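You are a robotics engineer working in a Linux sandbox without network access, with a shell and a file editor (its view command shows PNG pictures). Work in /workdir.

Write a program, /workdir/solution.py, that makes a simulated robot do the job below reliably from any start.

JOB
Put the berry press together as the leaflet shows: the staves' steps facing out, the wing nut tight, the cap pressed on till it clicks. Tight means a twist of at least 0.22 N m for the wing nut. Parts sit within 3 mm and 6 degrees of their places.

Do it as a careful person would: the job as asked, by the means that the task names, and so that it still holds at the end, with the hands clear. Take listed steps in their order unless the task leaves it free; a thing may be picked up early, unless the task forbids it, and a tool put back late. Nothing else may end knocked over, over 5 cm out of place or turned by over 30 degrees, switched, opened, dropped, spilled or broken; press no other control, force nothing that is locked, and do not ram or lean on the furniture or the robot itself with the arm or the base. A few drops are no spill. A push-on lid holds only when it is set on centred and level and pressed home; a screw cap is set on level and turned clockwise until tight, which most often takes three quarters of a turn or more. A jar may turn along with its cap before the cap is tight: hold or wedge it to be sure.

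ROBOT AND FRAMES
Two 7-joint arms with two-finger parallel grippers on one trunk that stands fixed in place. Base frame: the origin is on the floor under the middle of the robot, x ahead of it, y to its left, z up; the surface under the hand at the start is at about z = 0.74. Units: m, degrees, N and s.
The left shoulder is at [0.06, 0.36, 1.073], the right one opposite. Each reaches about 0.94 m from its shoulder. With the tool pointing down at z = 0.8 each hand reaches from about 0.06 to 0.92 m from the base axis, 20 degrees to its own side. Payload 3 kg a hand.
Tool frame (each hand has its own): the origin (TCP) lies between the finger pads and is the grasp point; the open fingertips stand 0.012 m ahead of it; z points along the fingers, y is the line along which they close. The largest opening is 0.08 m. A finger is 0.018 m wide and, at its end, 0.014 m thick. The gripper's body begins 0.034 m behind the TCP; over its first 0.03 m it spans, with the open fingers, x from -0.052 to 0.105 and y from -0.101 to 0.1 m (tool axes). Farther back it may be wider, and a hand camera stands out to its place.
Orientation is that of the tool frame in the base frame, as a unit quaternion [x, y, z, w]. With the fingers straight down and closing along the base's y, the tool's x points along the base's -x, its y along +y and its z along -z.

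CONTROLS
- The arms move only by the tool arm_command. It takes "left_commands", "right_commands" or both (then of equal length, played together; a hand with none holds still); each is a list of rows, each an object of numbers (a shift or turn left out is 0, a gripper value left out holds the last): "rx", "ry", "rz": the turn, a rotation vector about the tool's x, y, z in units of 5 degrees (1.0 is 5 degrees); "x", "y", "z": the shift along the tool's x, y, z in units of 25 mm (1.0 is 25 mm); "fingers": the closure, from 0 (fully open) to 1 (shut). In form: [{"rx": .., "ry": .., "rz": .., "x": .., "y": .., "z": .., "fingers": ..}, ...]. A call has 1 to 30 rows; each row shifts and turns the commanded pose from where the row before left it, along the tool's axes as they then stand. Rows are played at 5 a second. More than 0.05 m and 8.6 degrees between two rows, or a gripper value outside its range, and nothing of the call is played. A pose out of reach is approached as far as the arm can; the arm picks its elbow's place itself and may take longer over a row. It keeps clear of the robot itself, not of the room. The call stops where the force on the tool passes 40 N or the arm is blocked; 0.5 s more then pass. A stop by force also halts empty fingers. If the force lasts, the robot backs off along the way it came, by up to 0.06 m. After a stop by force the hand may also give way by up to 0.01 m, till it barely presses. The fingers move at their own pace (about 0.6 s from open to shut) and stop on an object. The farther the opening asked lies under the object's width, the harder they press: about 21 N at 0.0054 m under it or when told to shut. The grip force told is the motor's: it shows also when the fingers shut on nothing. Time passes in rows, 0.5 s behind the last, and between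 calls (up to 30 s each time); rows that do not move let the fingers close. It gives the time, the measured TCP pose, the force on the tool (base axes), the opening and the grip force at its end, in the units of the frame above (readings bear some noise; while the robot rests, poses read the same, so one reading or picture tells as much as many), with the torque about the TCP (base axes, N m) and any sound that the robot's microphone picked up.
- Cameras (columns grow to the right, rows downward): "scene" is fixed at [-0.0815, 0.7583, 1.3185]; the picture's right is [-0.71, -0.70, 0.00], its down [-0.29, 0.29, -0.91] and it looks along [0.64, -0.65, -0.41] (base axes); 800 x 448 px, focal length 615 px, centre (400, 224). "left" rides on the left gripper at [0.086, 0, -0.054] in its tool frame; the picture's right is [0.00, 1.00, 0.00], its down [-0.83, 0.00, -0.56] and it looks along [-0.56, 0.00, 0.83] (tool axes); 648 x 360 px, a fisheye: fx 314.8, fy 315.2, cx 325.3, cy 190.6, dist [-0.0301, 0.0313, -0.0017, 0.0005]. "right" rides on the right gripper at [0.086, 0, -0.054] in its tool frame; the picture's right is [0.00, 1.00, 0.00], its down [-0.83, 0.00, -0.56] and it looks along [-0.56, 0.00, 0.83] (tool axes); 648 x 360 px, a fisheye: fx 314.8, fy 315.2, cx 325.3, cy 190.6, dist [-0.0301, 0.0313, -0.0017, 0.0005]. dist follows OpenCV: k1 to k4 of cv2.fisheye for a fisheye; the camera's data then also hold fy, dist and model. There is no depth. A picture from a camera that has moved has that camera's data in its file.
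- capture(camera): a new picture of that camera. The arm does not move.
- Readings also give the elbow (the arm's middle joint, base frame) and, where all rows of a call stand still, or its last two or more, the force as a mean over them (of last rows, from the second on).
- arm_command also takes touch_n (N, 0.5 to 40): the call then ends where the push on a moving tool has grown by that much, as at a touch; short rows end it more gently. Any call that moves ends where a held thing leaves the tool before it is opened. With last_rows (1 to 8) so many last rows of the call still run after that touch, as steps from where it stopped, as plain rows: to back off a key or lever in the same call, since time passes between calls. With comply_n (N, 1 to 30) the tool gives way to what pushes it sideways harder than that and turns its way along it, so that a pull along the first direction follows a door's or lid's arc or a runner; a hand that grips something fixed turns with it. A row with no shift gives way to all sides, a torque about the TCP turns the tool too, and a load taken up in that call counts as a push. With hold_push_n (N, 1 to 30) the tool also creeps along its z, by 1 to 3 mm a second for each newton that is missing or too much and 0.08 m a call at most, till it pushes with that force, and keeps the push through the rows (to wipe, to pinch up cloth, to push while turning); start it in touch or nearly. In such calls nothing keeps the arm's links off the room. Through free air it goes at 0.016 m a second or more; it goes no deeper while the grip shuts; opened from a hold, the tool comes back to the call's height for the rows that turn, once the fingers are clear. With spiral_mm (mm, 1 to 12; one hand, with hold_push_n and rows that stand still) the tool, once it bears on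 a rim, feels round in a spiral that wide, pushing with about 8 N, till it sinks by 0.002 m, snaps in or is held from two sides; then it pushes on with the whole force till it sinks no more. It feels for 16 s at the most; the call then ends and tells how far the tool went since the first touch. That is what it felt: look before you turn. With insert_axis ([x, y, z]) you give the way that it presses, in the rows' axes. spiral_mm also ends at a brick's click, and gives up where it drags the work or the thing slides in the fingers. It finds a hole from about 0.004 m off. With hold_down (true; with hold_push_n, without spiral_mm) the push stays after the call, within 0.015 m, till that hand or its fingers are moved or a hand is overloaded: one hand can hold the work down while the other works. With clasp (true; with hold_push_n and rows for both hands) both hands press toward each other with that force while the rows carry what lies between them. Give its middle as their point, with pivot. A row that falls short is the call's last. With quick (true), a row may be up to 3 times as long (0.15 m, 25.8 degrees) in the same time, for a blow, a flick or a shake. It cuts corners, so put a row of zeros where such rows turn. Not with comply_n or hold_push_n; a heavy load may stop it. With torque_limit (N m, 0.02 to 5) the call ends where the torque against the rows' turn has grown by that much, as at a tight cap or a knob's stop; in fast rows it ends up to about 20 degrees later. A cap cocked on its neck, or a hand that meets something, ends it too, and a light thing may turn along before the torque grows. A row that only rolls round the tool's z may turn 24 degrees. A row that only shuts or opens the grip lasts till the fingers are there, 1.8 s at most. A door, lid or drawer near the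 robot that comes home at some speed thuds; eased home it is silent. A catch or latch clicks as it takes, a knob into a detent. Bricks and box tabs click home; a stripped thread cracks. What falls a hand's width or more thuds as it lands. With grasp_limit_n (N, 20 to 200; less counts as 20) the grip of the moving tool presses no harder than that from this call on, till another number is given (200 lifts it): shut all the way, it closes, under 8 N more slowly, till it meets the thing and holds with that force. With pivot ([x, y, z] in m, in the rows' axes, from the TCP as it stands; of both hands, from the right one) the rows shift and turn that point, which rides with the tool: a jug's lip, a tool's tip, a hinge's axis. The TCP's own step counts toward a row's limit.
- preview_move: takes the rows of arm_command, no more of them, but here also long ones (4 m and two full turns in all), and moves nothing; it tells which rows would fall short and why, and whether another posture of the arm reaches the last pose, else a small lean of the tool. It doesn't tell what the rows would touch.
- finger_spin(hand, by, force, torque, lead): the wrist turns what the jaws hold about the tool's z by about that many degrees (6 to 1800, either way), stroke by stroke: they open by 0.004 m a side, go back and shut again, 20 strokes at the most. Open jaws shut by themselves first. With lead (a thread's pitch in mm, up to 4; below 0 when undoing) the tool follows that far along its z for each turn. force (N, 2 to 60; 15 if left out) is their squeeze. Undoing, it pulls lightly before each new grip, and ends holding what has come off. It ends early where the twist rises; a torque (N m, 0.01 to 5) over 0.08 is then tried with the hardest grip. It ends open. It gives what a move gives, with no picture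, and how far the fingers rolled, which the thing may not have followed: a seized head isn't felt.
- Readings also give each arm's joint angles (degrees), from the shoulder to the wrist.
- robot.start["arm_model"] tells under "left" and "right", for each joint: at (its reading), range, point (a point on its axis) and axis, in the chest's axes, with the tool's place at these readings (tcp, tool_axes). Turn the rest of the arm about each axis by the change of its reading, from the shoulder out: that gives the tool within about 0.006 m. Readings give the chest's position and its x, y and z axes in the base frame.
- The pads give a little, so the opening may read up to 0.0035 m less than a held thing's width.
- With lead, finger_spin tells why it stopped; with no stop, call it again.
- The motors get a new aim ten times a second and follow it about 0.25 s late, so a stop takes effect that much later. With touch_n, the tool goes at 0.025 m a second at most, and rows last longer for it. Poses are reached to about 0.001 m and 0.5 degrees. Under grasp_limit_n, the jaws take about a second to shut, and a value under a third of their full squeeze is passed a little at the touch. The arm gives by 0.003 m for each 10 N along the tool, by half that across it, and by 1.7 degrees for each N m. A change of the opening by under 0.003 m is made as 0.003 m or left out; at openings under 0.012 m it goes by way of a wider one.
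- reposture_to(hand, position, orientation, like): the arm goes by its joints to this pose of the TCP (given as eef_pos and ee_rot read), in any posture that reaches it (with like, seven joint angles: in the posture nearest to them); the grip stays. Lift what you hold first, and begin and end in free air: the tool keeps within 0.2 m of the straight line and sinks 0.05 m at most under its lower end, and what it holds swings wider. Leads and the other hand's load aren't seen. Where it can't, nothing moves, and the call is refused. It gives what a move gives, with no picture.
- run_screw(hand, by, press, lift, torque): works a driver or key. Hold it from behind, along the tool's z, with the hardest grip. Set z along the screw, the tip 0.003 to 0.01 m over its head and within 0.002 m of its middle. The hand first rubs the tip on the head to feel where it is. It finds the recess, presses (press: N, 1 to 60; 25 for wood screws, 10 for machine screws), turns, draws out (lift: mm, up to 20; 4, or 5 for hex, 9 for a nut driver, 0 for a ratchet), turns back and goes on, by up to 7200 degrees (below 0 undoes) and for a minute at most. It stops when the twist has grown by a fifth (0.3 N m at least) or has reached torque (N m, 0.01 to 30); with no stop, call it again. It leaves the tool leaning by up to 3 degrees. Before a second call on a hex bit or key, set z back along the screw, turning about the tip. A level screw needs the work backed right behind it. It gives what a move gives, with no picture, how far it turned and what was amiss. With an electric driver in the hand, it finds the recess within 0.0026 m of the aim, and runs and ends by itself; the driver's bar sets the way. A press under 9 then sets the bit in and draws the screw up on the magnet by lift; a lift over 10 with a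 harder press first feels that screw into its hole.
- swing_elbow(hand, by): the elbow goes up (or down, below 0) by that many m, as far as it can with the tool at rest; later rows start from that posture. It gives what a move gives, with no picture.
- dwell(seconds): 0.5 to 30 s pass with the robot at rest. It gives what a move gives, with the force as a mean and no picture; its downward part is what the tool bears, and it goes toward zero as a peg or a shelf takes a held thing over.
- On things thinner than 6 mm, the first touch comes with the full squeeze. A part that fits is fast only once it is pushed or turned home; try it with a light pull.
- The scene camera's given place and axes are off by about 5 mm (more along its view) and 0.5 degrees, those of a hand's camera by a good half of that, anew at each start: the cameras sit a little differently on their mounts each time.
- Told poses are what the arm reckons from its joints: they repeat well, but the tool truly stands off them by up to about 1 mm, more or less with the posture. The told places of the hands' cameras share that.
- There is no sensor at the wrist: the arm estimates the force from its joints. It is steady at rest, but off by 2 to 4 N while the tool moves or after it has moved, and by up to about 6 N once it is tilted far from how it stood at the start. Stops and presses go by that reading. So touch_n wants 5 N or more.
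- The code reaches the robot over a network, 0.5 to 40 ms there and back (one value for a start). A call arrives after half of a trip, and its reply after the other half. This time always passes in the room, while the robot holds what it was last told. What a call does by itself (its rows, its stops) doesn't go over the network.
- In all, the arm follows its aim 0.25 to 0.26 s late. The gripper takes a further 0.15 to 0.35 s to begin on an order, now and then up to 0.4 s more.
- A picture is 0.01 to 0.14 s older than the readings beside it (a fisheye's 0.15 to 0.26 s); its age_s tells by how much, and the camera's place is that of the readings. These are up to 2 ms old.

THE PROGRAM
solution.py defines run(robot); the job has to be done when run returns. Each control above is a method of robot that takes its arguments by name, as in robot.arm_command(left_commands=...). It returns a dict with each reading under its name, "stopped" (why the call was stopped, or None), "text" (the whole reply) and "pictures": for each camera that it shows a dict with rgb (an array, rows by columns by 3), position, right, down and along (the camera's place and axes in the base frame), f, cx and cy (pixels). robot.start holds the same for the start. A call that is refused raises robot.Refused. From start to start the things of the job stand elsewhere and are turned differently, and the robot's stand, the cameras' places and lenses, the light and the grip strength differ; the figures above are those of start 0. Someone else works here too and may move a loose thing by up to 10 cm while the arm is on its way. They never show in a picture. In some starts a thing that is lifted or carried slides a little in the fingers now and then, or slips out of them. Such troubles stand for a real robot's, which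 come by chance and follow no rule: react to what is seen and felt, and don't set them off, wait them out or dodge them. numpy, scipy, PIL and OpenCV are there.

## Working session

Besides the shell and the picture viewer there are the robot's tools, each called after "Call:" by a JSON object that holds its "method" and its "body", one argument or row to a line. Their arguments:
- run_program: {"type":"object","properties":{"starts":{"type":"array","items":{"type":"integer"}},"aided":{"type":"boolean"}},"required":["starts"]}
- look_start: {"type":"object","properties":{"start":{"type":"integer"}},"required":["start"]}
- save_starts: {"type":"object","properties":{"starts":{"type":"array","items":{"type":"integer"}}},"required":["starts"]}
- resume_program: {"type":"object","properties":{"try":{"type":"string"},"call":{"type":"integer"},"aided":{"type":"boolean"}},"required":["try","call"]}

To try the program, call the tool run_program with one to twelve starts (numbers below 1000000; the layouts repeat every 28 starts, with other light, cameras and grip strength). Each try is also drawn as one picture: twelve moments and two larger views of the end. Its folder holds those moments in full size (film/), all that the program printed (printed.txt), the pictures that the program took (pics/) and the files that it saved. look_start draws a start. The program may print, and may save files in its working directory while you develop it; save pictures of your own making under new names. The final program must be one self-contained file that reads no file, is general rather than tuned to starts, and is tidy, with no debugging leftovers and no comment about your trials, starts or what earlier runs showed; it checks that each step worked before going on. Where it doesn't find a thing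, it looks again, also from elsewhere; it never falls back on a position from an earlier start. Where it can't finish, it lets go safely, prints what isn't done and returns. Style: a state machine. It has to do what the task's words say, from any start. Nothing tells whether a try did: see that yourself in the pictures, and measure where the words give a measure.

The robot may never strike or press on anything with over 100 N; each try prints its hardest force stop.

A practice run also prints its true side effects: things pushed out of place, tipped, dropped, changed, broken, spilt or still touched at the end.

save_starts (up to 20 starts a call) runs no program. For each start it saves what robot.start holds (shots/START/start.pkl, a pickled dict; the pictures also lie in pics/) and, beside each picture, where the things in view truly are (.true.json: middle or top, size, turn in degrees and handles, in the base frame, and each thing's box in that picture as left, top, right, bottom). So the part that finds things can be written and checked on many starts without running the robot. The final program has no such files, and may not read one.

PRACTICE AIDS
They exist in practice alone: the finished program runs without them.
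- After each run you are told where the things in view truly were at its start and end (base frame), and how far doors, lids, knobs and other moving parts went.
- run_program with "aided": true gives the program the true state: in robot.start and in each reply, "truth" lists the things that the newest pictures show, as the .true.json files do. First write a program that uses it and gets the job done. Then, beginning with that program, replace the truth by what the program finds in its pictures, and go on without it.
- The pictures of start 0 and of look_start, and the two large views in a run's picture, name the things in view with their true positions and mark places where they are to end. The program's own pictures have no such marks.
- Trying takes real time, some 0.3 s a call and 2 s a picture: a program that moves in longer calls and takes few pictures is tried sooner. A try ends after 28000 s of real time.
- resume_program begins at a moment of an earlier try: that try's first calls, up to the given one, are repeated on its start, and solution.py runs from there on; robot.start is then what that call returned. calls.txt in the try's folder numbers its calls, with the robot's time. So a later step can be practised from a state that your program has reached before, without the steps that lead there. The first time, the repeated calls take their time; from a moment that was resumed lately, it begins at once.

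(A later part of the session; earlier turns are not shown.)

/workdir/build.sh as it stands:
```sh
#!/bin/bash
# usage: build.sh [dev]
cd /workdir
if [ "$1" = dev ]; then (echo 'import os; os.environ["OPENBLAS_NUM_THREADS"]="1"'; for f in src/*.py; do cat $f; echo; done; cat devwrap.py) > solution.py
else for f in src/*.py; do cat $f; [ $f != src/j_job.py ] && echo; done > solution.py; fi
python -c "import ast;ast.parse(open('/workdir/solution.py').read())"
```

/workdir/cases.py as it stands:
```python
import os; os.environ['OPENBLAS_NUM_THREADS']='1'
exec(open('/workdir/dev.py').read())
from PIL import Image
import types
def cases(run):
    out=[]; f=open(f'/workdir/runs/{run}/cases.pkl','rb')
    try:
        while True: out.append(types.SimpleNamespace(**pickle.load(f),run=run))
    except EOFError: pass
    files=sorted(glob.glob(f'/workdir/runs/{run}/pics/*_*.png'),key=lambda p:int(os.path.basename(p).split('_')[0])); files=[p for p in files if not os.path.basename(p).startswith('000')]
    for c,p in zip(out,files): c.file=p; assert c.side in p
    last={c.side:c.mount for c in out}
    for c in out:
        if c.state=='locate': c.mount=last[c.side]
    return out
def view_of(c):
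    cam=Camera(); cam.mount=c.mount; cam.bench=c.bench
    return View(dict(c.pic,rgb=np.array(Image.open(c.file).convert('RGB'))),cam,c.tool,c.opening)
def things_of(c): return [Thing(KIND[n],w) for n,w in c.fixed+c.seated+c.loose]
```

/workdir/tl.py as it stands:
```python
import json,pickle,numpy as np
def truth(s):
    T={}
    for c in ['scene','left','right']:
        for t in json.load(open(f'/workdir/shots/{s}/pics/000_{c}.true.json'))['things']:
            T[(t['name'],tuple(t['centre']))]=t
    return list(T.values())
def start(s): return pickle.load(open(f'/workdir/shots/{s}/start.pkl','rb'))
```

```bash
cd /workdir && cat src/e_view.py src/f_find.py
```

```text
# ---------------------------------------------------------------- pictures

def each_finger(kind, tool, opening):
    return [Thing(kind, tool @ flat_pose(0, 0, 0, yaw) @ pose((0, opening / 2, 0))) for yaw in (0, 180)]


def sample(image, pixels):
    pixels = pixels.astype(np.float32).reshape(len(pixels), -1, 2)
    return cv2.remap(image, pixels[..., 0], pixels[..., 1], cv2.INTER_LINEAR, borderMode=cv2.BORDER_REPLICATE)


class Camera:
    """What is learnt about a hand's camera: how it truly sits on its mount, and how it sees the bench's colour."""

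    def __init__(self):
        self.mount = np.eye(4)
        self.bench = None


class View:
    """One picture of a hand's fisheye camera."""

    COARSE = 4

    def __init__(self, picture, camera, tool, opening):
        axes = np.array([picture["right"], picture["down"], picture["along"]]).T
        self.told = pose(picture["position"], Rotation.from_matrix(axes).as_matrix())
        self.focal, self.centre = np.array([picture["f"], picture["fy"]]), np.array([picture["cx"], picture["cy"]])
        self.lens = [*picture["dist"][::-1], 1.0]
        self.camera, self.tool, self.opening = camera, tool, opening
        self.fingers = each_finger(FINGER, tool, opening)
        rgb = np.asarray(picture["rgb"], np.float32)
        self.size = np.array(rgb.shape[1::-1])
        logs = np.log(cv2.GaussianBlur(rgb, (0, 0), 0.8) + 10)
        tones = np.stack([logs[..., 0] - logs[..., 1], logs[..., 1] - logs[..., 2], logs[..., 1]], -1)
        bench = self.bench_tone(tones)
        self.image = cv2.GaussianBlur(rgb, (0, 0), 0.5) * float(140 / np.exp(bench[2]))
        self.colours = self.classify(tones - bench, rgb[..., 0] > 248)

    @property
    def where(self):
        return self.told @ self.camera.mount

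    def project(self, points, where=None):
        local = apply(inverse(self.where if where is None else where), points)
        aside = np.hypot(local[..., 0], local[..., 1]) + 1e-12
        angle = np.minimum(np.arctan2(aside, local[..., 2]), 1.5)
        return local[..., :2] * (angle * np.polyval(self.lens, angle ** 2) / aside)[..., None] * self.focal + self.centre

    def coarse_rays(self):
        """The ray through the middle of each block of pixels."""
        grid = np.meshgrid(*(np.arange(self.COARSE // 2, n, self.COARSE) for n in self.size))
        flat = (np.stack(grid, -1).reshape(-1, 2) - self.centre) / self.focal
        angle = bent = norm(flat)
        for _ in range(5):
            angle = bent / np.polyval(self.lens, angle ** 2)
        return np.column_stack([unit(flat) * np.sin(angle)[:, None], np.cos(angle)]) @ self.where[:3, :3].T

    def inside(self, pixels, margin=5):
        in_frame = ((pixels > margin) & (pixels < self.size - margin - 1)).all(-1)
        return in_frame & (norm((pixels - self.centre) / self.focal) < 1.05)

    def bench_tone(self, tones):
        """The bench's colour in this picture; the camera's first picture tells what to look for."""
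        half, rays = self.COARSE // 2, self.coarse_rays()
        tones = tones[half::self.COARSE, half::self.COARSE].reshape(-1, 3)[rays[:, 2] < -0.7]
        if self.camera.bench is None:
            self.camera.bench = np.median(tones, 0)
        alike = (abs(tones - self.camera.bench) < (0.07, 0.07, 0.8)).all(1)
        return np.median(tones[alike], 0) if alike.sum() > 200 else self.camera.bench

    @staticmethod
    def classify(tones, glare):
        """For each colour of the palette, how likely each pixel has it (0 to 255)."""
        likely = []
        for lit, shaded, width in PALETTE:
            offset, line = (tones - lit) / width, (shaded - lit) / width
            offset -= np.clip(offset @ line / (line @ line), 0, 1)[..., None] * line
            likely.append((1 + np.einsum("ijk,ijk->ij", offset, offset) / 4) ** -4)
        likely[WOOD][glare] += 0.1
        return (255 * np.array(likely) / sum(likely)).astype(np.uint8)

    def sees(self, points, things):
        """Which points lie in the picture with none of the things before them."""
        seen = self.inside(self.project(points))
        eye = self.where[:3, 3]
        rays = points[seen] - eye
        seen[seen] = first_hit(things, eye, rays) > 1 - 0.7 * MM / norm(rays)
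        return seen


# ---------------------------------------------------------------- fitting shapes to pictures

class Outline:
    """Points on the edges of a thing that a view should show, and where the picture has an edge near each."""

    def __init__(self, view, thing, others):
        shape, self.view, self.colour = thing.kind.shape, view, thing.kind.colour
        eye = apply(inverse(thing.where), view.where[:3, 3])
        facing = ((eye - shape.ends[:, :1]) * shape.normals).sum(2) > 0
        contour = facing[:, 0] != facing[:, 1]
        edges = np.flatnonzero(contour | (facing.all(1) & shape.sharp))
        ends = view.project(apply(thing.where, shape.ends[edges]))
        length = np.cumsum(np.r_[0, np.minimum(norm(ends[:, 1] - ends[:, 0]), 600)])
        self.spacing = np.clip(length[-1] / 200, 2.5, 10)
        marks = np.interp(np.arange(self.spacing / 2, length[-1], self.spacing), length, np.arange(len(length)))
        edges, share = edges[marks.astype(int)], marks[:, None] % 1
        points = shape.ends[edges, 0] * (1 - share) + shape.ends[edges, 1] * share
        seen = view.sees(apply(thing.where, points), [thing, *others])
        edges, self.points = edges[seen], points[seen]
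        self.contour = contour[edges]
        self.along = unit(shape.ends[edges, 1] - shape.ends[edges, 0])
        self.outward = unit(shape.normals[edges].sum(1))
        self.per_mm = view.focal[0] * MM / norm(self.points - eye)
        self.zoom = max(1.0, np.median(self.per_mm) / 1.6) if seen.any() else 1.0

    def measure(self, where, reach):
        """Finds the best edge within reach (pixels; more of them in a close view) across each point."""
        reach = np.round(2 * reach * self.zoom) / 2
        pixels, ahead, outside = (self.view.project(apply(where, self.points + 0.2 * MM * d))
                                  for d in (0, self.along, self.outward))
        along = unit(ahead - pixels)
        across = along[:, ::-1] * (1, -1)
        across *= np.where(((outside - pixels) * across).sum(1) < 0, -1, 1)[:, None]
        steps = np.arange(-reach - 1, reach + 1.1, 0.5)
        line = pixels[:, None] + steps[:, None] * across[:, None]
        profile = sum(sample(self.view.image, line + k * along[:, None]) for k in (-1, 0, 1)) / 3
        slope = norm(profile[:, 2:] - profile[:, :-2])
        peak = (slope[:, 1:-1] >= slope[:, :-2]) & (slope[:, 1:-1] > slope[:, 2:])
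        inner, outer = (sample(self.view.colours[self.colour], line[:, 2:-2] + k * across[:, None]) / 255
                        for k in (-2, 2))
        fitting = (0.15 + inner) * np.where(self.contour[:, None], 1.3 - outer, 0.3 + outer)
        merit = peak * np.minimum(slope[:, 1:-1], 12 + 0.2 * slope[:, 1:-1]) * fitting
        best = (merit * np.exp(-(steps[2:-2] / reach) ** 2)).argmax(1)
        rows = np.arange(len(best))
        before, top, after = (slope[rows, best + k] for k in range(3))
        self.offsets = steps[best + 2] + np.clip(0.25 * (before - after) / np.minimum(before - 2 * top + after, -1e-6), -1, 1)
        self.found, self.across = pixels + self.offsets[:, None] * across, across
        self.weights = np.clip((top - 2.5) / 7, 0, 1) * peak[rows, best]

    def errors(self, where, camera=None, swell=0.0):
        """How far each point lies from its edge. Swell (mm) allows for rounded edges and blur, which alter sizes."""
        pixels = self.view.project(apply(where, self.points), camera)
        misses = ((pixels - self.found) * self.across).sum(1) + swell * self.per_mm * self.contour
        return misses * self.weights / self.zoom

    def matches(self):
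        """How well each point lies on its edge (0 to 1), at the swell that suits best."""
        misses = self.offsets - np.linspace(-0.5, 0.5, 5)[:, None] * self.per_mm * self.contour
        return max(self.weights * np.exp(-(misses / 1.2 / self.zoom) ** 2), key=np.sum)


def outlines(thing, views, others):
    found = [Outline(view, thing, [*others, *view.fingers]) for view in views]
    return [outline for outline in found if len(outline.points) > 3]


def improve(errors, guess, scale):
    """Robust Gauss-Newton steps on parameters given in units of their expected spread."""
    now = errors(guess)
    slopes = np.column_stack([(errors(guess + 0.01 * k) - now) / 0.01 for k in np.eye(len(guess))])
    change = np.zeros(len(guess))
    for _ in range(4):
        weighted = slopes.T / (1 + ((now + slopes @ change) / scale) ** 2) / (2 * scale) ** 2
        change = -np.linalg.solve(weighted @ slopes + np.eye(len(guess)), weighted @ now + guess)
    return guess + change


def spread(shift, degrees):
    return np.r_[np.array(shift) * MM, np.radians(degrees)]


ON_BENCH = spread((8, 8, 0), (0, 0, 20))
ANYHOW = spread((6, 6, 6), (12, 12, 12))
REACHES = (6, 4, 2.5, 1.5)


def fit(thing, views, others, freedom, frame=None, reaches=REACHES):
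    """The thing, moved till its edges match the views. Freedom is the likely error in the frame (else about its middle)."""
    frame = pose(thing.middle) if frame is None else frame
    free, local = np.flatnonzero(freedom), inverse(frame) @ thing.where

    def moved(values):
        six = np.zeros(6)
        six[free] = values[1:] * freedom[free]
        return frame @ twist(six) @ local

    def errors(values):
        where = moved(values)
        return np.concatenate([outline.errors(where, swell=0.4 * values[0]) for outline in lines])

    values = np.zeros(1 + len(free))
    for count, reach in enumerate(reaches):
        if count % 2 == 0:
            lines = outlines(Thing(thing.kind, moved(values)), views, others)
        if not lines:
            break
        for outline in lines:
            outline.measure(moved(values), reach)
        values = improve(errors, values, reach / 4)
    return Thing(thing.kind, moved(values))


def rate(thing, views, others):
    """Notes on the thing how much of it shows, what share of that the views bear out, and the weight of that evidence."""
    points, normals = apply(thing.where, thing.kind.skin), thing.kind.skin_normals @ thing.where[:3, :3].T
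    tints, matches = [], []
    thing.shown = thing.agreement = thing.evidence = 0.0
    for outline in outlines(thing, views, others):
        view = outline.view
        front = points[(unit(view.where[:3, 3] - points) * normals).sum(1) > 0.3]
        seen = front[view.sees(front, [thing, *others, *view.fingers])]
        if len(seen):
            outline.measure(thing.where, 2.5)
            matches.append(outline.matches())
            tints.append(sample(view.colours[thing.kind.colour], view.project(seen)).ravel() / 255)
            thing.shown = max(thing.shown, len(seen) / len(front))
            thing.evidence += outline.spacing * (matches[-1] - 0.3).sum()
    if matches:
        tint = min(1.0, np.concatenate(tints).mean() / 0.7)
        thing.agreement, thing.evidence = np.concatenate(matches).mean() * tint, thing.evidence * tint
    return thing


def best_fit(guesses, views, others, freedom, frame=None, reaches=REACHES):
    """The fit, among those from these guesses, with the most evidence; in doubt, the upright one."""
    fits = [rate(fit(guess, views, others, freedom, frame, reaches), views, others) for guess in guesses]
    return max(fits, key=lambda thing: thing.evidence * (1.15 if thing.upright else 1))


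def calibrate(camera, base, views):
    """Sets the camera's mount from its views of the base and of its own finger pads; returns the base as it sees it."""
    freedom = np.r_[spread((3, 3, 3), (0.4, 0.4, 0.4)), spread((5, 5, 1), (0, 0, 3))]
    first_mount, pads = camera.mount, each_finger(PAD, views[0].tool, views[0].opening)

    def poses(values):
        return first_mount @ twist((values * freedom)[:6]), base.where @ twist((values * freedom)[6:])

    def errors(values):
        mount, where = poses(values)
        return np.concatenate([line.errors(where, line.view.told @ mount) for line in lines]
                              + [line.errors(pad.where, line.view.told @ mount) for line, pad in zip(pad_lines, pads)])

    values = np.zeros(12)
    for reach in (10, 7, 5, 3, 2, 2, 1.5):
        camera.mount, where = poses(values)
        lines = outlines(Thing(BASE, where), views, [])
        pad_lines = [Outline(views[0], pad, []) for pad in pads]
        for line in lines:
            line.measure(where, reach)
        for line, pad in zip(pad_lines, pads):
            line.measure(pad.where, 2.5 * reach)
            line.weights *= line.points[:, 1] > 3 * MM  # the gripping face is grooved
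        values = improve(errors, values, reach / 4)
    camera.mount, where = poses(values)
    return Thing(BASE, where)


# ---------------------------------------------------------------- finding things

BELIEVED = 0.42


class Hull:
    """A grid of cells over a region, with how well the views agree that each is filled with each colour."""

    STEP = 4 * MM

    def __init__(self, views, known, low, high):
        xs, ys, zs = (np.arange(a + self.STEP / 2, b, self.STEP) for a, b in zip(low, high))
        self.low = np.array(low) - self.STEP
        self.fill = np.zeros((len(PALETTE), len(xs) + 2, len(ys) + 2, len(zs) + 2), np.uint8)
        sights = []
        for view in views:
            eye, rays = view.where[:3, 3], view.coarse_rays()
            depth = first_hit([*known, *view.fingers], eye, rays)
            landing = eye[0] + rays[:, 0] * (TABLE_Z - eye[2]) / np.minimum(rays[:, 2], -0.01)
            depth[landing < low[0]] = 0  # what lies past the bench's near edge may have any colour
            depth = ndimage.minimum_filter(depth.reshape(view.size[::-1] // view.COARSE), 2)
            sights.append((view, view.colours.argmax(0).astype(np.uint8), depth))
        level = np.stack(np.meshgrid(xs, ys, [0.0], indexing="ij"), -1).reshape(-1, 3)
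        for k, z in enumerate(zs, 1):
            votes = np.zeros((len(PALETTE), len(level)), np.float32)
            for view, labels, depth in sights:
                cells = np.flatnonzero(votes[GREY] < 2)
                points = level[cells] + z * UP
                pixels = view.project(points)
                seen = view.inside(pixels, 1)
                column, row = np.round(pixels[seen]).astype(int).T
                clear = norm(points[seen] - view.where[:3, 3]) < depth[row // view.COARSE, column // view.COARSE]
                votes[labels[row, column][clear], cells[seen][clear]] += 1
            total = votes.sum(0)
            fill = (votes - 0.3 * (total - votes) - 1.5 * votes[GREY]) / (total + 0.7) * (votes[GREY] < 2)
            self.fill[:, 1:-1, 1:-1, k] = 255 * np.clip(fill, 0, 1).reshape(-1, len(xs), len(ys))

    def read(self, colour, points):
        cells = np.floor((points - self.low) / self.STEP).astype(int)
        return self.fill[colour].ravel()[np.ravel_multi_index(np.moveaxis(cells, -1, 0), self.fill.shape[1:], "clip")] / 255

    def cells(self, colour):
        return self.low + (np.argwhere(self.fill[colour] > 60) + 0.5) * self.STEP

    def erase(self, thing):
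        """Takes the cells that a thing explains out of the hull."""
        cells, corners = self.cells(thing.kind.colour), thing.kind.shape.corners
        local = apply(inverse(thing.where), cells)
        explained = ((local > corners.min(0) - 5 * MM) & (local < corners.max(0) + 5 * MM)).all(1)
        self.fill[thing.kind.colour][tuple(((cells[explained] - self.low) / self.STEP).astype(int).T)] = 0

    def guesses(self, kind, resting):
        """Poses at which the kind would fill the hull and leave the space round it empty, the best first."""
        order = np.random.default_rng(0).permutation(len(kind.skin))
        core = (kind.skin - 1.5 * MM * kind.skin_normals)[order]
        shell = (kind.skin + 8 * MM * kind.skin_normals)[order]
        shell = shell[cKDTree(kind.shape.skin(2000)[0]).query(shell)[0] > 6 * MM]
        anchor = core[norm(core - core.mean(0)).argmin()]

        def scores_at(origins, axes, count=None):
            inner, outer = (origins[:, None] + points[:count] @ axes.T for points in (core, shell))
            return self.read(kind.colour, inner).mean(1) - 0.7 * self.read(kind.colour, outer).mean(1)

        cells, poses, scores = self.cells(kind.colour), [], []
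        if not resting:
            cells = cells[::len(cells) // 600 + 1]
        for axes in kind_axes(kind, resting):
            origins = cells - axes @ anchor
            if resting:
                height = kind.resting(axes)[2, 3]
                origins = origins[abs(origins[:, 2] - height) <= self.STEP]
                origins = np.unique(origins * (1, 1, 0), axis=0) + height * UP
            origins = origins[np.argsort(-scores_at(origins, axes, 16))[:150 if resting else 12]]
            score = scores_at(origins, axes)
            for k in np.flatnonzero(score > 0.12):
                poses.append(pose(origins[k], axes))
                scores.append(score[k])
        return np.array(poses).reshape(-1, 4, 4)[np.argsort(scores)[::-1]]


def kind_axes(kind, resting):
    """The orientations to try: each way to rest on the bench, or else all."""
    if not resting:
        return Rotation.random(1500, 0).as_matrix()
    step = min(15.0, np.degrees(5 * MM / kind.shape.radius))
    return [turn("z", yaw) @ rest for rest in kind.rests
            for yaw in np.arange(0, 360 / (kind.fold if abs(rest[2, 2]) > 0.99 else 1), step)]


def look_alikes(thing, resting):
    """The thing, and its half turns that are easily mistaken for it."""
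    kind = thing.kind
    axes = {STAVE: "xyz", RING: "x", NUT: "x", CAP: "x"}.get(kind, "")
    twins = [thing.where @ kind.half_turn(axis) for axis in axes]
    if kind is BASE:
        twins = [thing.where @ flat_pose(0, 0, 0, yaw) for yaw in range(15, 360, 15)]
    if resting:
        twins = [where for where in twins if any(norm(where[2, :3] - rest[2]) < 0.01 for rest in kind.rests)]
    return [thing] + [Thing(kind, where) for where in twins]


def distinct(kind, guesses, resting):
    """The first few guesses that differ clearly, and the first for each way to rest."""
    chosen = []
    for where in guesses[:400]:
        corners = apply(where, kind.shape.corners)
        new_rest = resting and all(norm(thing.where[2, :3] - where[2, :3]) > 0.1 for thing in chosen)
        if new_rest or (len(chosen) < (5 if resting else 10)
                        and all(cKDTree(thing.corners).query(corners)[0].max() > 7 * MM for thing in chosen)):
            chosen.append(Thing(kind, where))
    return chosen


def nearest_views(point, views, count=5):
    showing = [view for view in views if view.inside(view.project(point))]
    return sorted(showing, key=lambda view: norm(view.where[:3, 3] - point))[:count]


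def find(kind, count, hull, views, known, resting=True, believed=BELIEVED):
    """Up to count things of a kind, besides the known ones."""
    guesses, found = hull.guesses(kind, resting), []
    freedom = ON_BENCH if resting else ANYHOW
    for _ in range(count + 10):
        if len(found) == count or not len(guesses):
            break
        middles = guesses[:, :3, :3] @ kind.shape.middle + guesses[:, :3, 3]
        close = norm(middles - middles[0]) < max(0.45 * kind.shape.radius, 12 * MM)
        near, others = nearest_views(middles[0], views), [*known, *found]
        thing = best_fit(distinct(kind, guesses[close], resting), near, others, freedom)
        thing = best_fit(look_alikes(thing, resting), near, others, freedom)
        guesses = guesses[~close]
        if thing.agreement > believed and all(norm(other.middle - thing.middle) > 10 * MM for other in found):
            found.append(thing)
            hull.erase(thing)
            cores = np.einsum("nij,kj->nki", guesses[:, :3, :3], kind.skin[::8]) + guesses[:, None, :3, 3]
            guesses = guesses[hull.read(kind.colour, cores).mean(1) > 0.15]
    return found


def find_leaflet(base, views):
    """The leaflet's board behind the base, found by its bright edge: first its foot, then its sides."""
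    def contrast(poses, inner, outer):
        total = 0
        for view in views:
            pixels = [view.project(np.einsum("nij,kj->nki", poses[:, :3, :3], points * MM) + poses[:, None, :3, 3])
                      for points in (inner, outer)]
            step = (sample(view.image, pixels[0]) - sample(view.image, pixels[1])).mean(2)
            total = total + (np.clip(step, -10, 25) * view.inside(pixels[0])).sum(1)
        return poses[np.argmax(total)]

    foot = np.linspace((1, -130, 6.5), (1, 130, 6.5), 30)
    where = contrast(np.array([base.where @ flat_pose(x, 0.03, 0, yaw) for x in np.arange(0.12, 0.3, 0.002)
                               for yaw in np.arange(-12, 12.1, 1)]), foot, foot - (6, 0, 0))
    sides = np.concatenate([np.linspace((5, y, 13.5), (140, y, 250), 20) for y in (-208, 208)])
    where = contrast(np.array([where @ pose((0, y, 0)) for y in np.arange(-0.2, 0.2, 0.002)]),
                     sides, sides * (1, 1.03, 1))
    return fit(Thing(LEAFLET, where), views, [base], spread((4, 4, 0), (0, 0, 1)), reaches=(4, 3, 2))
```

```bash
cd /workdir && cat lib.py t9.py w7.py rec.py
```

```text
exec(open('/workdir/cases.py').read())
import tl
np.set_printoptions(precision=1)
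def truth_of(c,kind,near): return min([x for x in c.truth if x['name']==NAME[kind]],key=lambda x:norm(np.array(x['centre'])-near))
def true_thing(c,kind,near):
    x=truth_of(c,kind,near); R=turn('z',x['yaw'])
    return Thing(kind,pose(np.array(x['centre'])-R@kind.shape.middle,R))
def held_cases(runs,most=2):
    out=[]
    for run_ in runs:
        key=None
        for c in cases(run_):
            if c.state in('line_up','insert') and c.trip and c.trip['on_press']:
                k=tuple(c.trip['pick'][:3,3])
                if k!=key: key=k; hold=c.trip['hold']; cnt=0
                cnt+=1
                if cnt<=most: c.hold=hold; c.kind=KIND[c.trip['kind']]; c.v=view_of(c); c.others=things_of(c); out.append(c)
    return out
def score(c,h):
    x=truth_of(c,h.kind,h.middle)
    e=(h.middle-x['centre'])*1000; ax=unit(c.tool[:3,0]*(1,1,0)); ay=np.cross(-UP,ax)
    return np.array([e@ax,e@ay,e[2],tilt_of(h.where) if tilt_of(h.where)<90 else 180-tilt_of(h.where),x['tilt'],wrap(yaw_of(h.where)-x['yaw'],360/h.kind.fold) if h.kind.fold<20 else 0])
def groups(A):
    G=[]
    for k,c in enumerate(A):
        if c.state in('locate','survey'):
            if k and A[k-1].state==c.state and len(G[-1])<18: G[-1].append(c)
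            else: G.append([c])
    return G
def why_route(chain, joints, start, end, room, opening, load=None, over=0.0, slack=0.0):
    winding=chain.winding(joints,start,end); roll=joints[6]
    columns = [column(start, np.arange(0, 0.25, 0.008)), column(end, np.arange(over, 0.25, 0.008))]
    gaps = [room.clearance(poses, opening, load, OVER_LOOSE) for poses in columns]; out=[]
    for wanted in (18 * MM, 7 * MM):
        first, last = (poses[np.argmax(gap >= wanted + 2 * MM)] for poses, gap in zip(columns, gaps))
        up, down = path_between(start, first, step=0.03), path_between(last, end, step=0.03)
        for across in arcs(first, last, winding):
            g=room.clearance(across, opening, load, OVER_LOOSE)
            if g.min()<wanted: out.append(f'gap{g.min()*1000:.0f}@{g.argmin()/len(g):.1f}'); continue
            postures, misses = (v[0] for v in chain.follow(joints[None], np.concatenate([up, across, down])[None])); s=chain.slack(postures)
            J=chain.forward(postures)[1]; links=np.linspace(J[:,3],J[:,4],5).reshape(-1,3)
            out.append(f'miss{misses.max()*1000:.0f} slack{s.min():.0f}@{s.argmin()/len(s):.1f}{postures[s.argmin()].astype(int) if s.min()<slack else ""} arm{room.tree.query(links)[0].min()*1000:.0f}/{(links[:,2].min()-TABLE_Z)*1000:.0f}')
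    print('  w',winding,roll,'rises',(first[2,3]-start[2,3])*1000,(last[2,3]-end[2,3])*1000,len(out),'; '.join(out[:3]+out[8:11]+out[-2:]))
import os; os.environ['OPENBLAS_NUM_THREADS']='1'
exec(open('dev.py').read())
import tl,types
robot=types.SimpleNamespace(start=tl.start(0))
def dry(K,name):
    J=Job(robot); J.base=K[0]; J.fixed=K[:3]; J.loose=K[3:]; t0=time.time(); print(name,end=' ')
    def hard():
        built=built_press(J.base); J.hardness={t:hardness(J.arms,t,[t,*J.fixed,*built[:last_step(t.kind)]]) for t in J.loose if t.kind in GRIPS}
    hard(); print('hard',[(t.kind.name[:4],round(h,1)) for t,h in J.hardness.items() if h>2.5],round(time.time()-t0,1))
    J.tight=True
    while J.wanting and J.trips<25:
        try: J.choose()
        except Mishap as m: print('STUCK',m); break
        p=J.trip; g=p.grip; t=p.thing; J.loose.remove(t); rise,_=release_rise(J.room,p.target@g.tool,g.opening,p.goal)
        print(f"{t.kind.name[:3]}{'' if p.goal.on_press else '-STAGE'}:{p.arm.side[0]} w{g.width*1000:.0f} l{180-tilt_of(g.tool):.0f} z{g.tool[2,3]*1000:.0f} d{rise*1000:.0f} c{p.cost:.1f}",end='|')
        t.where=p.target
        if p.goal.on_press: J.seated.append(t)
        else:
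            J.loose.append(t)
            if not t.on_bench and tilt_of(t.where)<60: t.where=t.kind.resting(np.eye(3),*t.middle[:2])
            hard()
    print(round(time.time()-t0,1))
if __name__=='__main__':
  for s in sys.argv[1:]:
    m,W=pickle.load(open(f'/workdir/world{s}.pkl','rb')); dry([Thing(KIND[n],w) for n,w in W],s)
exec(open('t9.py').read().split("if __name__")[0]); exec(open('lib.py').read().split("def groups")[1].split("return G")[1])
_p=Job.is_passable
def isp(J,trip,from_home=True):
    r=_p(J,trip)
    if not r and J.told<4:
        J.told+=1
        arm,g=trip.arm,trip.grip; print('\nNOPASS',trip.thing.kind.name,trip.thing.middle*1000,arm.side,f'w{g.width*1000:.0f} l{180-tilt_of(g.tool):.0f} c{trip.cost:.1f}', 'target',trip.target[:3,3]*1000)
        there=find_route(arm.chain, arm.home_joints, arm.home, trip.pick, J.room, FULL_OPENING, over=VIEWING, slack=2)
        if not there: print('  in',end=''); why_route(arm.chain, arm.home_joints, arm.home, trip.pick, J.room, FULL_OPENING, over=VIEWING, slack=2)
        else: why_route(arm.chain, there[1], trip.pick, trip.over_target, Room(without(J.things, trip.thing)), g.width, trip.load, slack=3)
    return r
Job.is_passable=isp; Job.told=0
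for s in sys.argv[1:]:
    m,W=pickle.load(open(f'/workdir/world{s}.pkl','rb')); dry([Thing(KIND[n],w) for n,w in W],s)
import pickle,sys,numpy as np
from scipy.spatial.transform import Rotation
def rec(run):
    out=[]; f=open(f'/workdir/runs/{run}/rec.pkl','rb')
    try:
        while True: out.append(pickle.load(f))
    except EOFError: return out
if __name__=='__main__':
    np.set_printoptions(suppress=True,precision=1,linewidth=250)
    R=rec(sys.argv[1])
    for n in range(int(sys.argv[2]),int(sys.argv[3])+1):
        name,kw,r=R[n]
        if name=='capture':
            t=[(x['centre'],x['yaw'],x['tilt']) for x in r.get('truth') or [] if len(sys.argv)>4 and sys.argv[4] in x['name']]; print(n,'capture',t); continue
        if 'refused' in r: print(n,r); continue
        h=kw.get('hand') or ('left' if 'left_commands' in kw else 'right'); rows=kw.get(h+'_commands',[])
        M=Rotation.from_quat(r[h+'_ee_rot']).as_matrix()
        print(n,h[0],r['clock'],len(rows),{k:v for k,v in kw.items() if k in('touch_n','torque_limit')},rows[0].get('fingers','') if rows else name,np.array(r[h+'_eef_pos'])*1000,f'yaw{np.degrees(np.arctan2(-M[1,0],-M[0,0])):.0f} lean{np.degrees(np.arccos(-M[2,2])):.1f}','op',r[h+'_opening'],'F',r[h+'_wrist_force'],'Tz',r[h+'_torque'][2],np.array(r[h+'_joint angles']).astype(int),(r['stopped'] or '')[:70],r.get('heard',''))
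```

```bash
cd /workdir && ./build.sh dev && (python t9.py 30 32 34 36 38 40 > o1.txt 2>&1 &) ; python t9.py 42 44 49 50 52 55 > o2.txt 2>&1; sleep 20; cat o1.txt o2.txt
```

```text
30 hard [('stav', np.float64(4.0))] 2.6
soc:r w18 l40 z21 d4 c8.1|sta:l w34 l12 z92 d2 c2.3|sta:l w34 l12 z92 d2 c1.6|sta:l w34 l0 z92 d2 c1.0|sta:l w34 l0 z98 d12 c3.4|sta:l w34 l0 z98 d12 c3.4|sta:l w34 l0 z98 d12 c3.5|sta:l w34 l0 z98 d12 c3.2|sta:l w34 l0 z98 d12 c3.5|top:r w14 l0 z14 d2 c3.1|pre:l w32 l0 z54 d54 c2.1|spa:l w48 l24 z25 d30 c4.3|spa:l w48 l0 z25 d14 c0.9|was:r w38 l12 z15 d2 c2.6|win:r w32 l12 z16 d2 c1.6|cap:r w22 l12 z15 d1 c3.1|37.9
32 hard [('top ', np.float64(2.5))] 2.4
soc:r w18 l40 z21 d5 c8.3|sta:l w34 l24 z92 d2 c3.1|sta:l w34 l24 z98 d6 c5.0|sta:l w34 l0 z92 d2 c1.6|sta:l w8 l0 z98 d14 c4.8|sta:l w34 l0 z98 d12 c4.5|sta:l w34 l0 z98 d12 c3.4|sta:l w34 l0 z98 d12 c3.7|sta:l w34 l0 z98 d12 c3.5|top:r w14 l0 z14 d2 c3.1|pre:l w32 l0 z54 d54 c2.1|spa:l w48 l0 z25 d31 c3.1|spa:l w48 l0 z25 d14 c0.9|was:r w38 l0 z14 d2 c1.2|win:r w32 l0 z16 d2 c1.2|cap:r w22 l0 z14 d1 c1.8|37.6
34 hard [('stav', inf), ('spac', np.float64(3.1))] 2.7
sta-STAGE:l w34 l12 z92 d1 c2.5|soc:r w18 l40 z21 d5 c8.4|sta:l w34 l0 z92 d2 c0.8|sta:l w34 l0 z92 d2 c0.9|sta:l w34 l0 z92 d2 c1.2|sta:l w34 l0 z98 d12 c3.3|sta:l w34 l0 z98 d12 c3.3|sta:r w34 l0 z98 d12 c3.3|sta:r w34 l0 z98 d12 c3.4|sta:l w34 l12 z98 d14 c5.5|top:r w14 l0 z14 d2 c3.5|pre:l w32 l0 z54 d54 c2.1|spa:l w48 l35 z25 d28 c6.7|spa:r w48 l0 z25 d14 c0.9|was:r w38 l0 z14 d2 c1.2|win:r w32 l0 z16 d2 c1.0|cap:r w22 l0 z14 d1 c1.8|45.3
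36 hard [('stav', np.float64(3.3)), ('wash', inf)] 2.6
soc:r w18 l40 z21 d5 c8.3|sta:l w8 l24 z98 d12 c7.3|sta:l w34 l24 z92 d2 c2.9|sta:r w34 l0 z92 d2 c0.8|sta:r w34 l0 z92 d2 c1.3|sta:l w34 l0 z98 d12 c3.3|sta:r w34 l0 z98 d12 c3.4|sta:l w34 l0 z98 d12 c3.4|sta:l w8 l0 z98 d14 c5.2|top:r w14 l0 z14 d2 c3.1|pre:l w32 l0 z54 d54 c2.1|spa:l w48 l12 z25 d31 c3.2|spa:l w48 l0 z25 d14 c0.9|STUCK no washer can be taken
41.2
38 hard [('stav', np.float64(3.9))] 2.8
soc:r w18 l40 z21 d5 c8.3|sta:r w34 l24 z92 d2 c3.9|sta:l w34 l0 z92 d2 c0.7|sta:l w34 l12 z92 d2 c2.0|sta:r w34 l0 z98 d12 c3.4|sta:l w34 l0 z98 d12 c3.5|sta:l w34 l0 z98 d12 c3.4|sta:l w34 l0 z98 d12 c3.5|sta:l w34 l0 z98 d12 c3.3|top:r w14 l0 z14 d2 c3.2|pre:l w32 l0 z54 d54 c2.1|spa:l w48 l12 z25 d31 c3.5|spa:l w48 l0 z25 d14 c0.9|was:r w38 l0 z14 d2 c1.2|win:r w32 l0 z16 d2 c0.9|cap:r w22 l12 z15 d1 c3.1|43.6
40 hard [('top ', np.float64(2.6)), ('stav', inf)] 2.8
soc:r w18 l40 z21 d4 c8.2|sta:r w34 l0 z92 d2 c0.5|sta:l w34 l0 z92 d2 c1.7|sta:l w34 l0 z98 d2 c1.7|sta:l w34 l0 z92 d2 c1.0|sta:l w34 l0 z98 d12 c3.4|sta:r w34 l0 z98 d12 c3.3|sta:l w34 l0 z98 d12 c3.4|STUCK no stave can be taken
20.3
42 hard [('stav', inf), ('stav', np.float64(2.6)), ('stav', inf)] 2.6
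sta-STAGE:r w8 l12 z92 d1 c3.8|soc:r w18 l40 z22 d5 c8.3|sta:l w8 l24 z98 d12 c6.7|sta:l w34 l24 z92 d2 c2.7|sta:r w34 l0 z92 d2 c0.9|sta:l w34 l0 z92 d2 c0.8|sta:r w34 l0 z98 d12 c3.4|sta:r w34 l0 z98 d12 c3.4|sta:l w34 l0 z98 d12 c3.5|STUCK no stave can be taken
27.3
44 hard [('stav', np.float64(2.6))] 2.5
soc:r w18 l40 z21 d5 c8.3|sta:r w34 l0 z92 d2 c0.8|sta:l w8 l12 z98 d14 c6.0|sta:r w34 l12 z92 d2 c3.0|sta:l w34 l12 z98 d12 c4.4|sta:r w34 l0 z92 d10 c1.9|sta:l w34 l0 z98 d12 c3.4|sta:r w34 l0 z98 d12 c3.4|sta:l w34 l12 z98 d14 c5.3|top:r w14 l0 z14 d2 c3.2|pre:r w32 l0 z54 d54 c2.1|spa:r w48 l0 z25 d31 c2.1|spa:l w48 l0 z25 d14 c0.9|was:r w38 l0 z14 d2 c1.7|win:r w32 l0 z16 d2 c0.4|cap:r w22 l0 z14 d1 c1.8|43.9
49 hard [('stav', np.float64(3.3))] 2.6
soc:r w18 l40 z21 d5 c8.3|sta:l w34 l35 z92 d2 c5.3|sta:l w34 l0 z92 d2 c1.2|sta:l w34 l12 z92 d2 c2.5|sta:l w34 l0 z92 d2 c1.1|sta:r w34 l0 z98 d12 c3.4|sta:l w34 l0 z98 d12 c3.4|sta:l w34 l0 z98 d12 c3.3|sta:l w34 l0 z98 d12 c3.6|top:r w14 l0 z14 d2 c3.1|pre:l w32 l0 z54 d54 c2.1|spa:l w48 l0 z25 d31 c2.6|spa:l w48 l0 z25 d14 c0.9|was:r w38 l0 z14 d2 c1.2|win:r w32 l0 z16 d2 c0.8|cap:r w22 l0 z14 d1 c1.9|47.7
50 hard [] 2.2
soc:r w18 l40 z21 d5 c8.3|sta:l w34 l0 z92 d2 c2.3|sta:l w34 l12 z92 d2 c2.2|sta:r w34 l12 z92 d2 c1.8|sta:l w34 l0 z92 d2 c1.0|sta:l w34 l0 z98 d12 c3.4|sta:l w34 l0 z98 d12 c3.4|sta:l w34 l0 z98 d12 c3.3|sta:l w34 l0 z98 d12 c3.6|top:r w14 l0 z14 d2 c3.1|pre:l w32 l0 z54 d54 c2.1|spa:l w48 l12 z25 d31 c3.2|spa:l w48 l0 z25 d14 c0.9|was:r w38 l0 z14 d2 c1.7|win:r w32 l0 z16 d2 c0.4|cap:r w22 l0 z14 d1 c1.8|39.6
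52 hard [] 2.7
soc:r w18 l40 z21 d5 c8.3|sta:r w34 l0 z92 d2 c1.2|sta:l w34 l12 z92 d2 c2.4|sta:r w34 l12 z92 d2 c1.7|sta:r w34 l0 z92 d2 c1.0|sta:l w34 l0 z98 d12 c3.3|sta:r w34 l0 z98 d12 c3.3|sta:l w34 l0 z98 d12 c3.6|sta-STAGE:l w34 l0 z92 d1 c0.3|sta:l w8 l12 z98 d14 c7.1|top:r w14 l0 z14 d2 c3.1|pre:l w32 l0 z54 d54 c2.2|spa:l w48 l0 z25 d31 c2.1|spa:l w48 l0 z25 d14 c0.9|was:r w38 l0 z14 d2 c1.3|win:r w32 l0 z16 d2 c0.3|cap:r w22 l0 z14 d1 c1.8|52.8
55 hard [] 2.5
soc:r w18 l40 z21 d5 c8.3|sta:l w8 l45 z92 d2 c7.8|sta:l w34 l12 z92 d2 c1.6|sta:l w34 l0 z92 d2 c0.6|sta:l w34 l0 z92 d2 c2.0|sta:l w34 l0 z98 d12 c3.3|sta:r w34 l0 z98 d12 c3.3|sta:r w34 l0 z98 d12 c3.3|sta:r w34 l0 z98 d12 c3.5|top:r w14 l0 z14 d2 c3.1|pre:l w32 l0 z54 d54 c2.1|spa:l w48 l12 z25 d31 c3.2|spa:l w48 l0 z25 d14 c0.9|was:r w38 l0 z14 d2 c1.2|win:r w32 l0 z16 d2 c0.3|cap:r w22 l0 z14 d1 c1.8|43.8
```

Call:
{"method": "run_program", "body": {
  "starts": [32,38,50],
  "aided": true
}}

```text
start 32: the program ran to its end; ended at 1086 s after 472 calls; force stops 0; side effects: none; picture: runs/024_start32/film.png
truly, at the start (base frame, m): socket ring middle [0.589, -0.239, 0.752], turned -82.0 degrees; oak stave middle [0.415, 0.127, 0.787], turned 61.0 degrees; oak stave middle [0.685, 0.115, 0.787], turned -8.0 degrees; oak stave middle [0.834, 0.247, 0.787], turned -126.0 degrees; oak stave middle [0.792, 0.058, 0.787], turned -159.0 degrees; oak stave middle [0.746, 0.103, 0.787], turned -157.0 degrees; oak stave middle [0.832, -0.018, 0.787], turned 161.0 degrees; oak stave middle [0.907, 0.353, 0.787], turned 37.0 degrees; oak stave middle [0.414, 0.268, 0.787], turned -163.0 degrees; top hoop middle [0.905, -0.383, 0.749], turned 27.0 degrees; pressing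 plate middle [0.586, 0.224, 0.766], turned -20.0 degrees; spacer block middle [0.828, 0.167, 0.752], turned -1.0 degrees; spacer block middle [0.618, 0.387, 0.752], turned 159.0 degrees; thrust washer middle [0.56, -0.085, 0.744], turned -150.0 degrees; wing nut middle [0.448, -0.308, 0.75], turned 127.0 degrees; spindle cap middle [0.702, -0.444, 0.749], turned 74.0 degrees
truly, at the end (base frame, m): socket ring middle [0.68, 0.0, 0.787], turned -46.0 degrees; oak stave middle [0.735, 0.0, 0.826], turned -1.0 degrees; oak stave middle [0.64, -0.039, 0.826], turned -136.0 degrees; oak stave middle [0.679, -0.056, 0.826], turned -91.0 degrees; oak stave middle [0.624, 0.0, 0.826], turned 179.0 degrees; oak stave middle [0.68, 0.055, 0.826], turned 90.0 degrees; oak stave middle [0.641, 0.04, 0.826], turned 134.0 degrees; oak stave middle [0.719, -0.04, 0.826], turned -46.0 degrees; oak stave middle [0.719, 0.039, 0.826], turned 44.0 degrees; top hoop middle [0.68, -0.001, 0.861], turned 90.0 degrees; pressing plate middle [0.68, -0.001, 0.809], turned -33.0 degrees; spacer block middle [0.68, 0.0, 0.847], turned -35.0 degrees; spacer block middle [0.68, 0.0, 0.871], turned 131.0 degrees; thrust washer middle [0.68, 0.0, 0.887], turned -141.0 degrees; wing nut middle [0.68, 0.0, 0.901], turned 77.0 degrees; spindle cap middle [0.68, 0.0, 0.922], turned 104.0 degrees
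carry: row 6 steps farther than a row can; nothing moved
turn_nut: the arm fell short of its aim
The press is together.

start 38: the program ran to its end; ended at 948 s after 451 calls; force stops 0; side effects: none; picture: runs/024_start38/film.png
truly, at the start (base frame, m): socket ring middle [0.439, -0.005, 0.752], turned -116.0 degrees; oak stave middle [0.623, 0.165, 0.787], turned 123.0 degrees; oak stave middle [0.807, 0.283, 0.787], turned 10.0 degrees; oak stave middle [0.637, 0.477, 0.787], turned -23.0 degrees; oak stave middle [0.559, 0.087, 0.787], turned -106.0 degrees; oak stave middle [0.889, 0.392, 0.787], turned 164.0 degrees; oak stave middle [0.808, 0.122, 0.787], turned -132.0 degrees; oak stave middle [0.762, -0.054, 0.787], turned -13.0 degrees; oak stave middle [0.831, 0.002, 0.787], turned -115.0 degrees; top hoop middle [0.828, -0.255, 0.749], turned -11.0 degrees; pressing plate middle [0.603, 0.341, 0.766], turned -5.0 degrees; spacer block middle [0.412, 0.288, 0.752], turned -72.0 degrees; spacer block middle [0.743, 0.485, 0.752], turned 33.0 degrees; thrust washer middle [0.571, -0.3, 0.744], turned -121.0 degrees; wing nut middle [0.489, -0.266, 0.75], turned -76.0 degrees; spindle cap middle [0.425, -0.376, 0.749], turned -54.0 degrees
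truly, at the end (base frame, m): socket ring middle [0.68, 0.05, 0.787], turned -90.0 degrees; oak stave middle [0.719, 0.089, 0.827], turned 45.0 degrees; oak stave middle [0.81, 0.392, 0.745], turned 87.0 degrees; oak stave middle [0.64, 0.011, 0.827], turned -135.0 degrees; oak stave middle [0.735, 0.051, 0.827], turned 0.0 degrees; oak stave middle [0.64, 0.09, 0.827], turned 135.0 degrees; oak stave middle [0.719, 0.011, 0.827], turned -45.0 degrees; oak stave middle [0.68, 0.106, 0.827], turned 90.0 degrees; oak stave middle [0.68, -0.005, 0.827], turned -90.0 degrees; top hoop middle [0.828, -0.255, 0.749], turned -11.0 degrees; pressing plate middle [0.603, 0.341, 0.766], turned -5.0 degrees; spacer block middle [0.412, 0.288, 0.752], turned -72.0 degrees; spacer block middle [0.529, 0.498, 0.752], turned 54.0 degrees; thrust washer middle [0.571, -0.3, 0.744], turned -121.0 degrees; wing nut middle [0.489, -0.266, 0.75], turned -76.0 degrees; spindle cap middle [0.425, -0.376, 0.749], turned -54.0 degrees
carry: the part slipped out of the fingers
choose: no stave can be taken
choose: no stave can be taken
choose: no stave can be taken
choose: no stave can be taken
choose: no stave can be taken
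choose: no stave can be taken
NOT DONE: stave not on, top hoop not on, pressing plate not on, spacer not on, spacer not on, washer not on, wing nut not on, cap not on, wing nut not tight, cap not clicked home

start 50: the program ran to its end; ended at 2356 s after 1229 calls; force stops 0; side effects: none; picture: runs/024_start50/film.png
truly, at the start (base frame, m): socket ring middle [0.446, -0.179, 0.752], turned -114.0 degrees; oak stave middle [0.459, 0.162, 0.787], turned -89.0 degrees; oak stave middle [0.814, -0.033, 0.787], turned -172.0 degrees; oak stave middle [0.481, 0.202, 0.787], turned -136.0 degrees; oak stave middle [0.826, 0.066, 0.787], turned -33.0 degrees; oak stave middle [0.82, 0.122, 0.787], turned -98.0 degrees; oak stave middle [0.497, 0.353, 0.787], turned -175.0 degrees; oak stave middle [0.766, 0.42, 0.787], turned 12.0 degrees; oak stave middle [0.59, 0.356, 0.787], turned 53.0 degrees; top hoop middle [0.889, -0.323, 0.749], turned 169.0 degrees; pressing plate middle [0.59, 0.202, 0.766], turned 111.0 degrees; spacer block middle [0.877, 0.349, 0.752], turned -155.0 degrees; spacer block middle [0.583, 0.474, 0.752], turned -142.0 degrees; thrust washer middle [0.534, -0.328, 0.744], turned -167.0 degrees; wing nut middle [0.685, -0.248, 0.75], turned 175.0 degrees; spindle cap middle [0.663, -0.352, 0.749], turned 7.0 degrees
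truly, at the end (base frame, m): socket ring middle [0.68, 0.0, 0.787], turned -45.0 degrees; oak stave middle [0.459, 0.162, 0.787], turned -89.0 degrees; oak stave middle [0.641, -0.039, 0.827], turned -134.0 degrees; oak stave middle [0.481, 0.202, 0.787], turned -136.0 degrees; oak stave middle [0.719, -0.038, 0.827], turned -45.0 degrees; oak stave middle [0.869, 0.118, 0.783], turned -98.0 degrees; oak stave middle [0.497, 0.353, 0.787], turned -175.0 degrees; oak stave middle [0.766, 0.42, 0.787], turned 12.0 degrees; oak stave middle [0.59, 0.356, 0.787], turned 53.0 degrees; top hoop middle [0.889, -0.323, 0.749], turned 169.0 degrees; pressing plate middle [0.59, 0.202, 0.766], turned 111.0 degrees; spacer block middle [0.877, 0.349, 0.752], turned -155.0 degrees; spacer block middle [0.583, 0.474, 0.752], turned -142.0 degrees; thrust washer middle [0.534, -0.328, 0.744], turned -167.0 degrees; wing nut middle [0.685, -0.248, 0.75], turned 175.0 degrees; spindle cap middle [0.663, -0.352, 0.749], turned 7.0 degrees
carry: the part slipped out of the fingers
pick: the fingers didn't close on the stave
pick: the fingers didn't close on the stave
pick: the fingers didn't close on the stave
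pick: the fingers didn't close on the stave
pick: the fingers didn't close on the stave
pick: the fingers didn't close on the stave
pick: the fingers didn't close on the stave
pick: the fingers didn't close on the stave
pick: the fingers didn't close on the stave
pick: the fingers didn't close on the stave
pick: the fingers didn't close on the stave
pick: the fingers didn't close on the stave
pick: the fingers didn't close on the stave
pick: the fingers didn't close on the stave
check: the stave isn't seen in its place
pick: the fingers didn't close on the stave
pick: the fingers didn't close on the stave
pick: the fingers didn't close on the stave
pick: the fingers didn't close on the stave
pick: the fingers didn't close on the stave
pick: the fingers didn't close on the stave
pick: the fingers didn't close on the stave
pick: the fingers didn't close on the stave
pick: the fingers didn't close on the stave
NOT DONE: stave not on, stave not on, stave not on, stave not on, stave not on, stave not on, top hoop not on, pressing plate not on, spacer not on, spacer not on, washer not on, wing nut not on, cap not on, wing nut not tight, cap not clicked home
```

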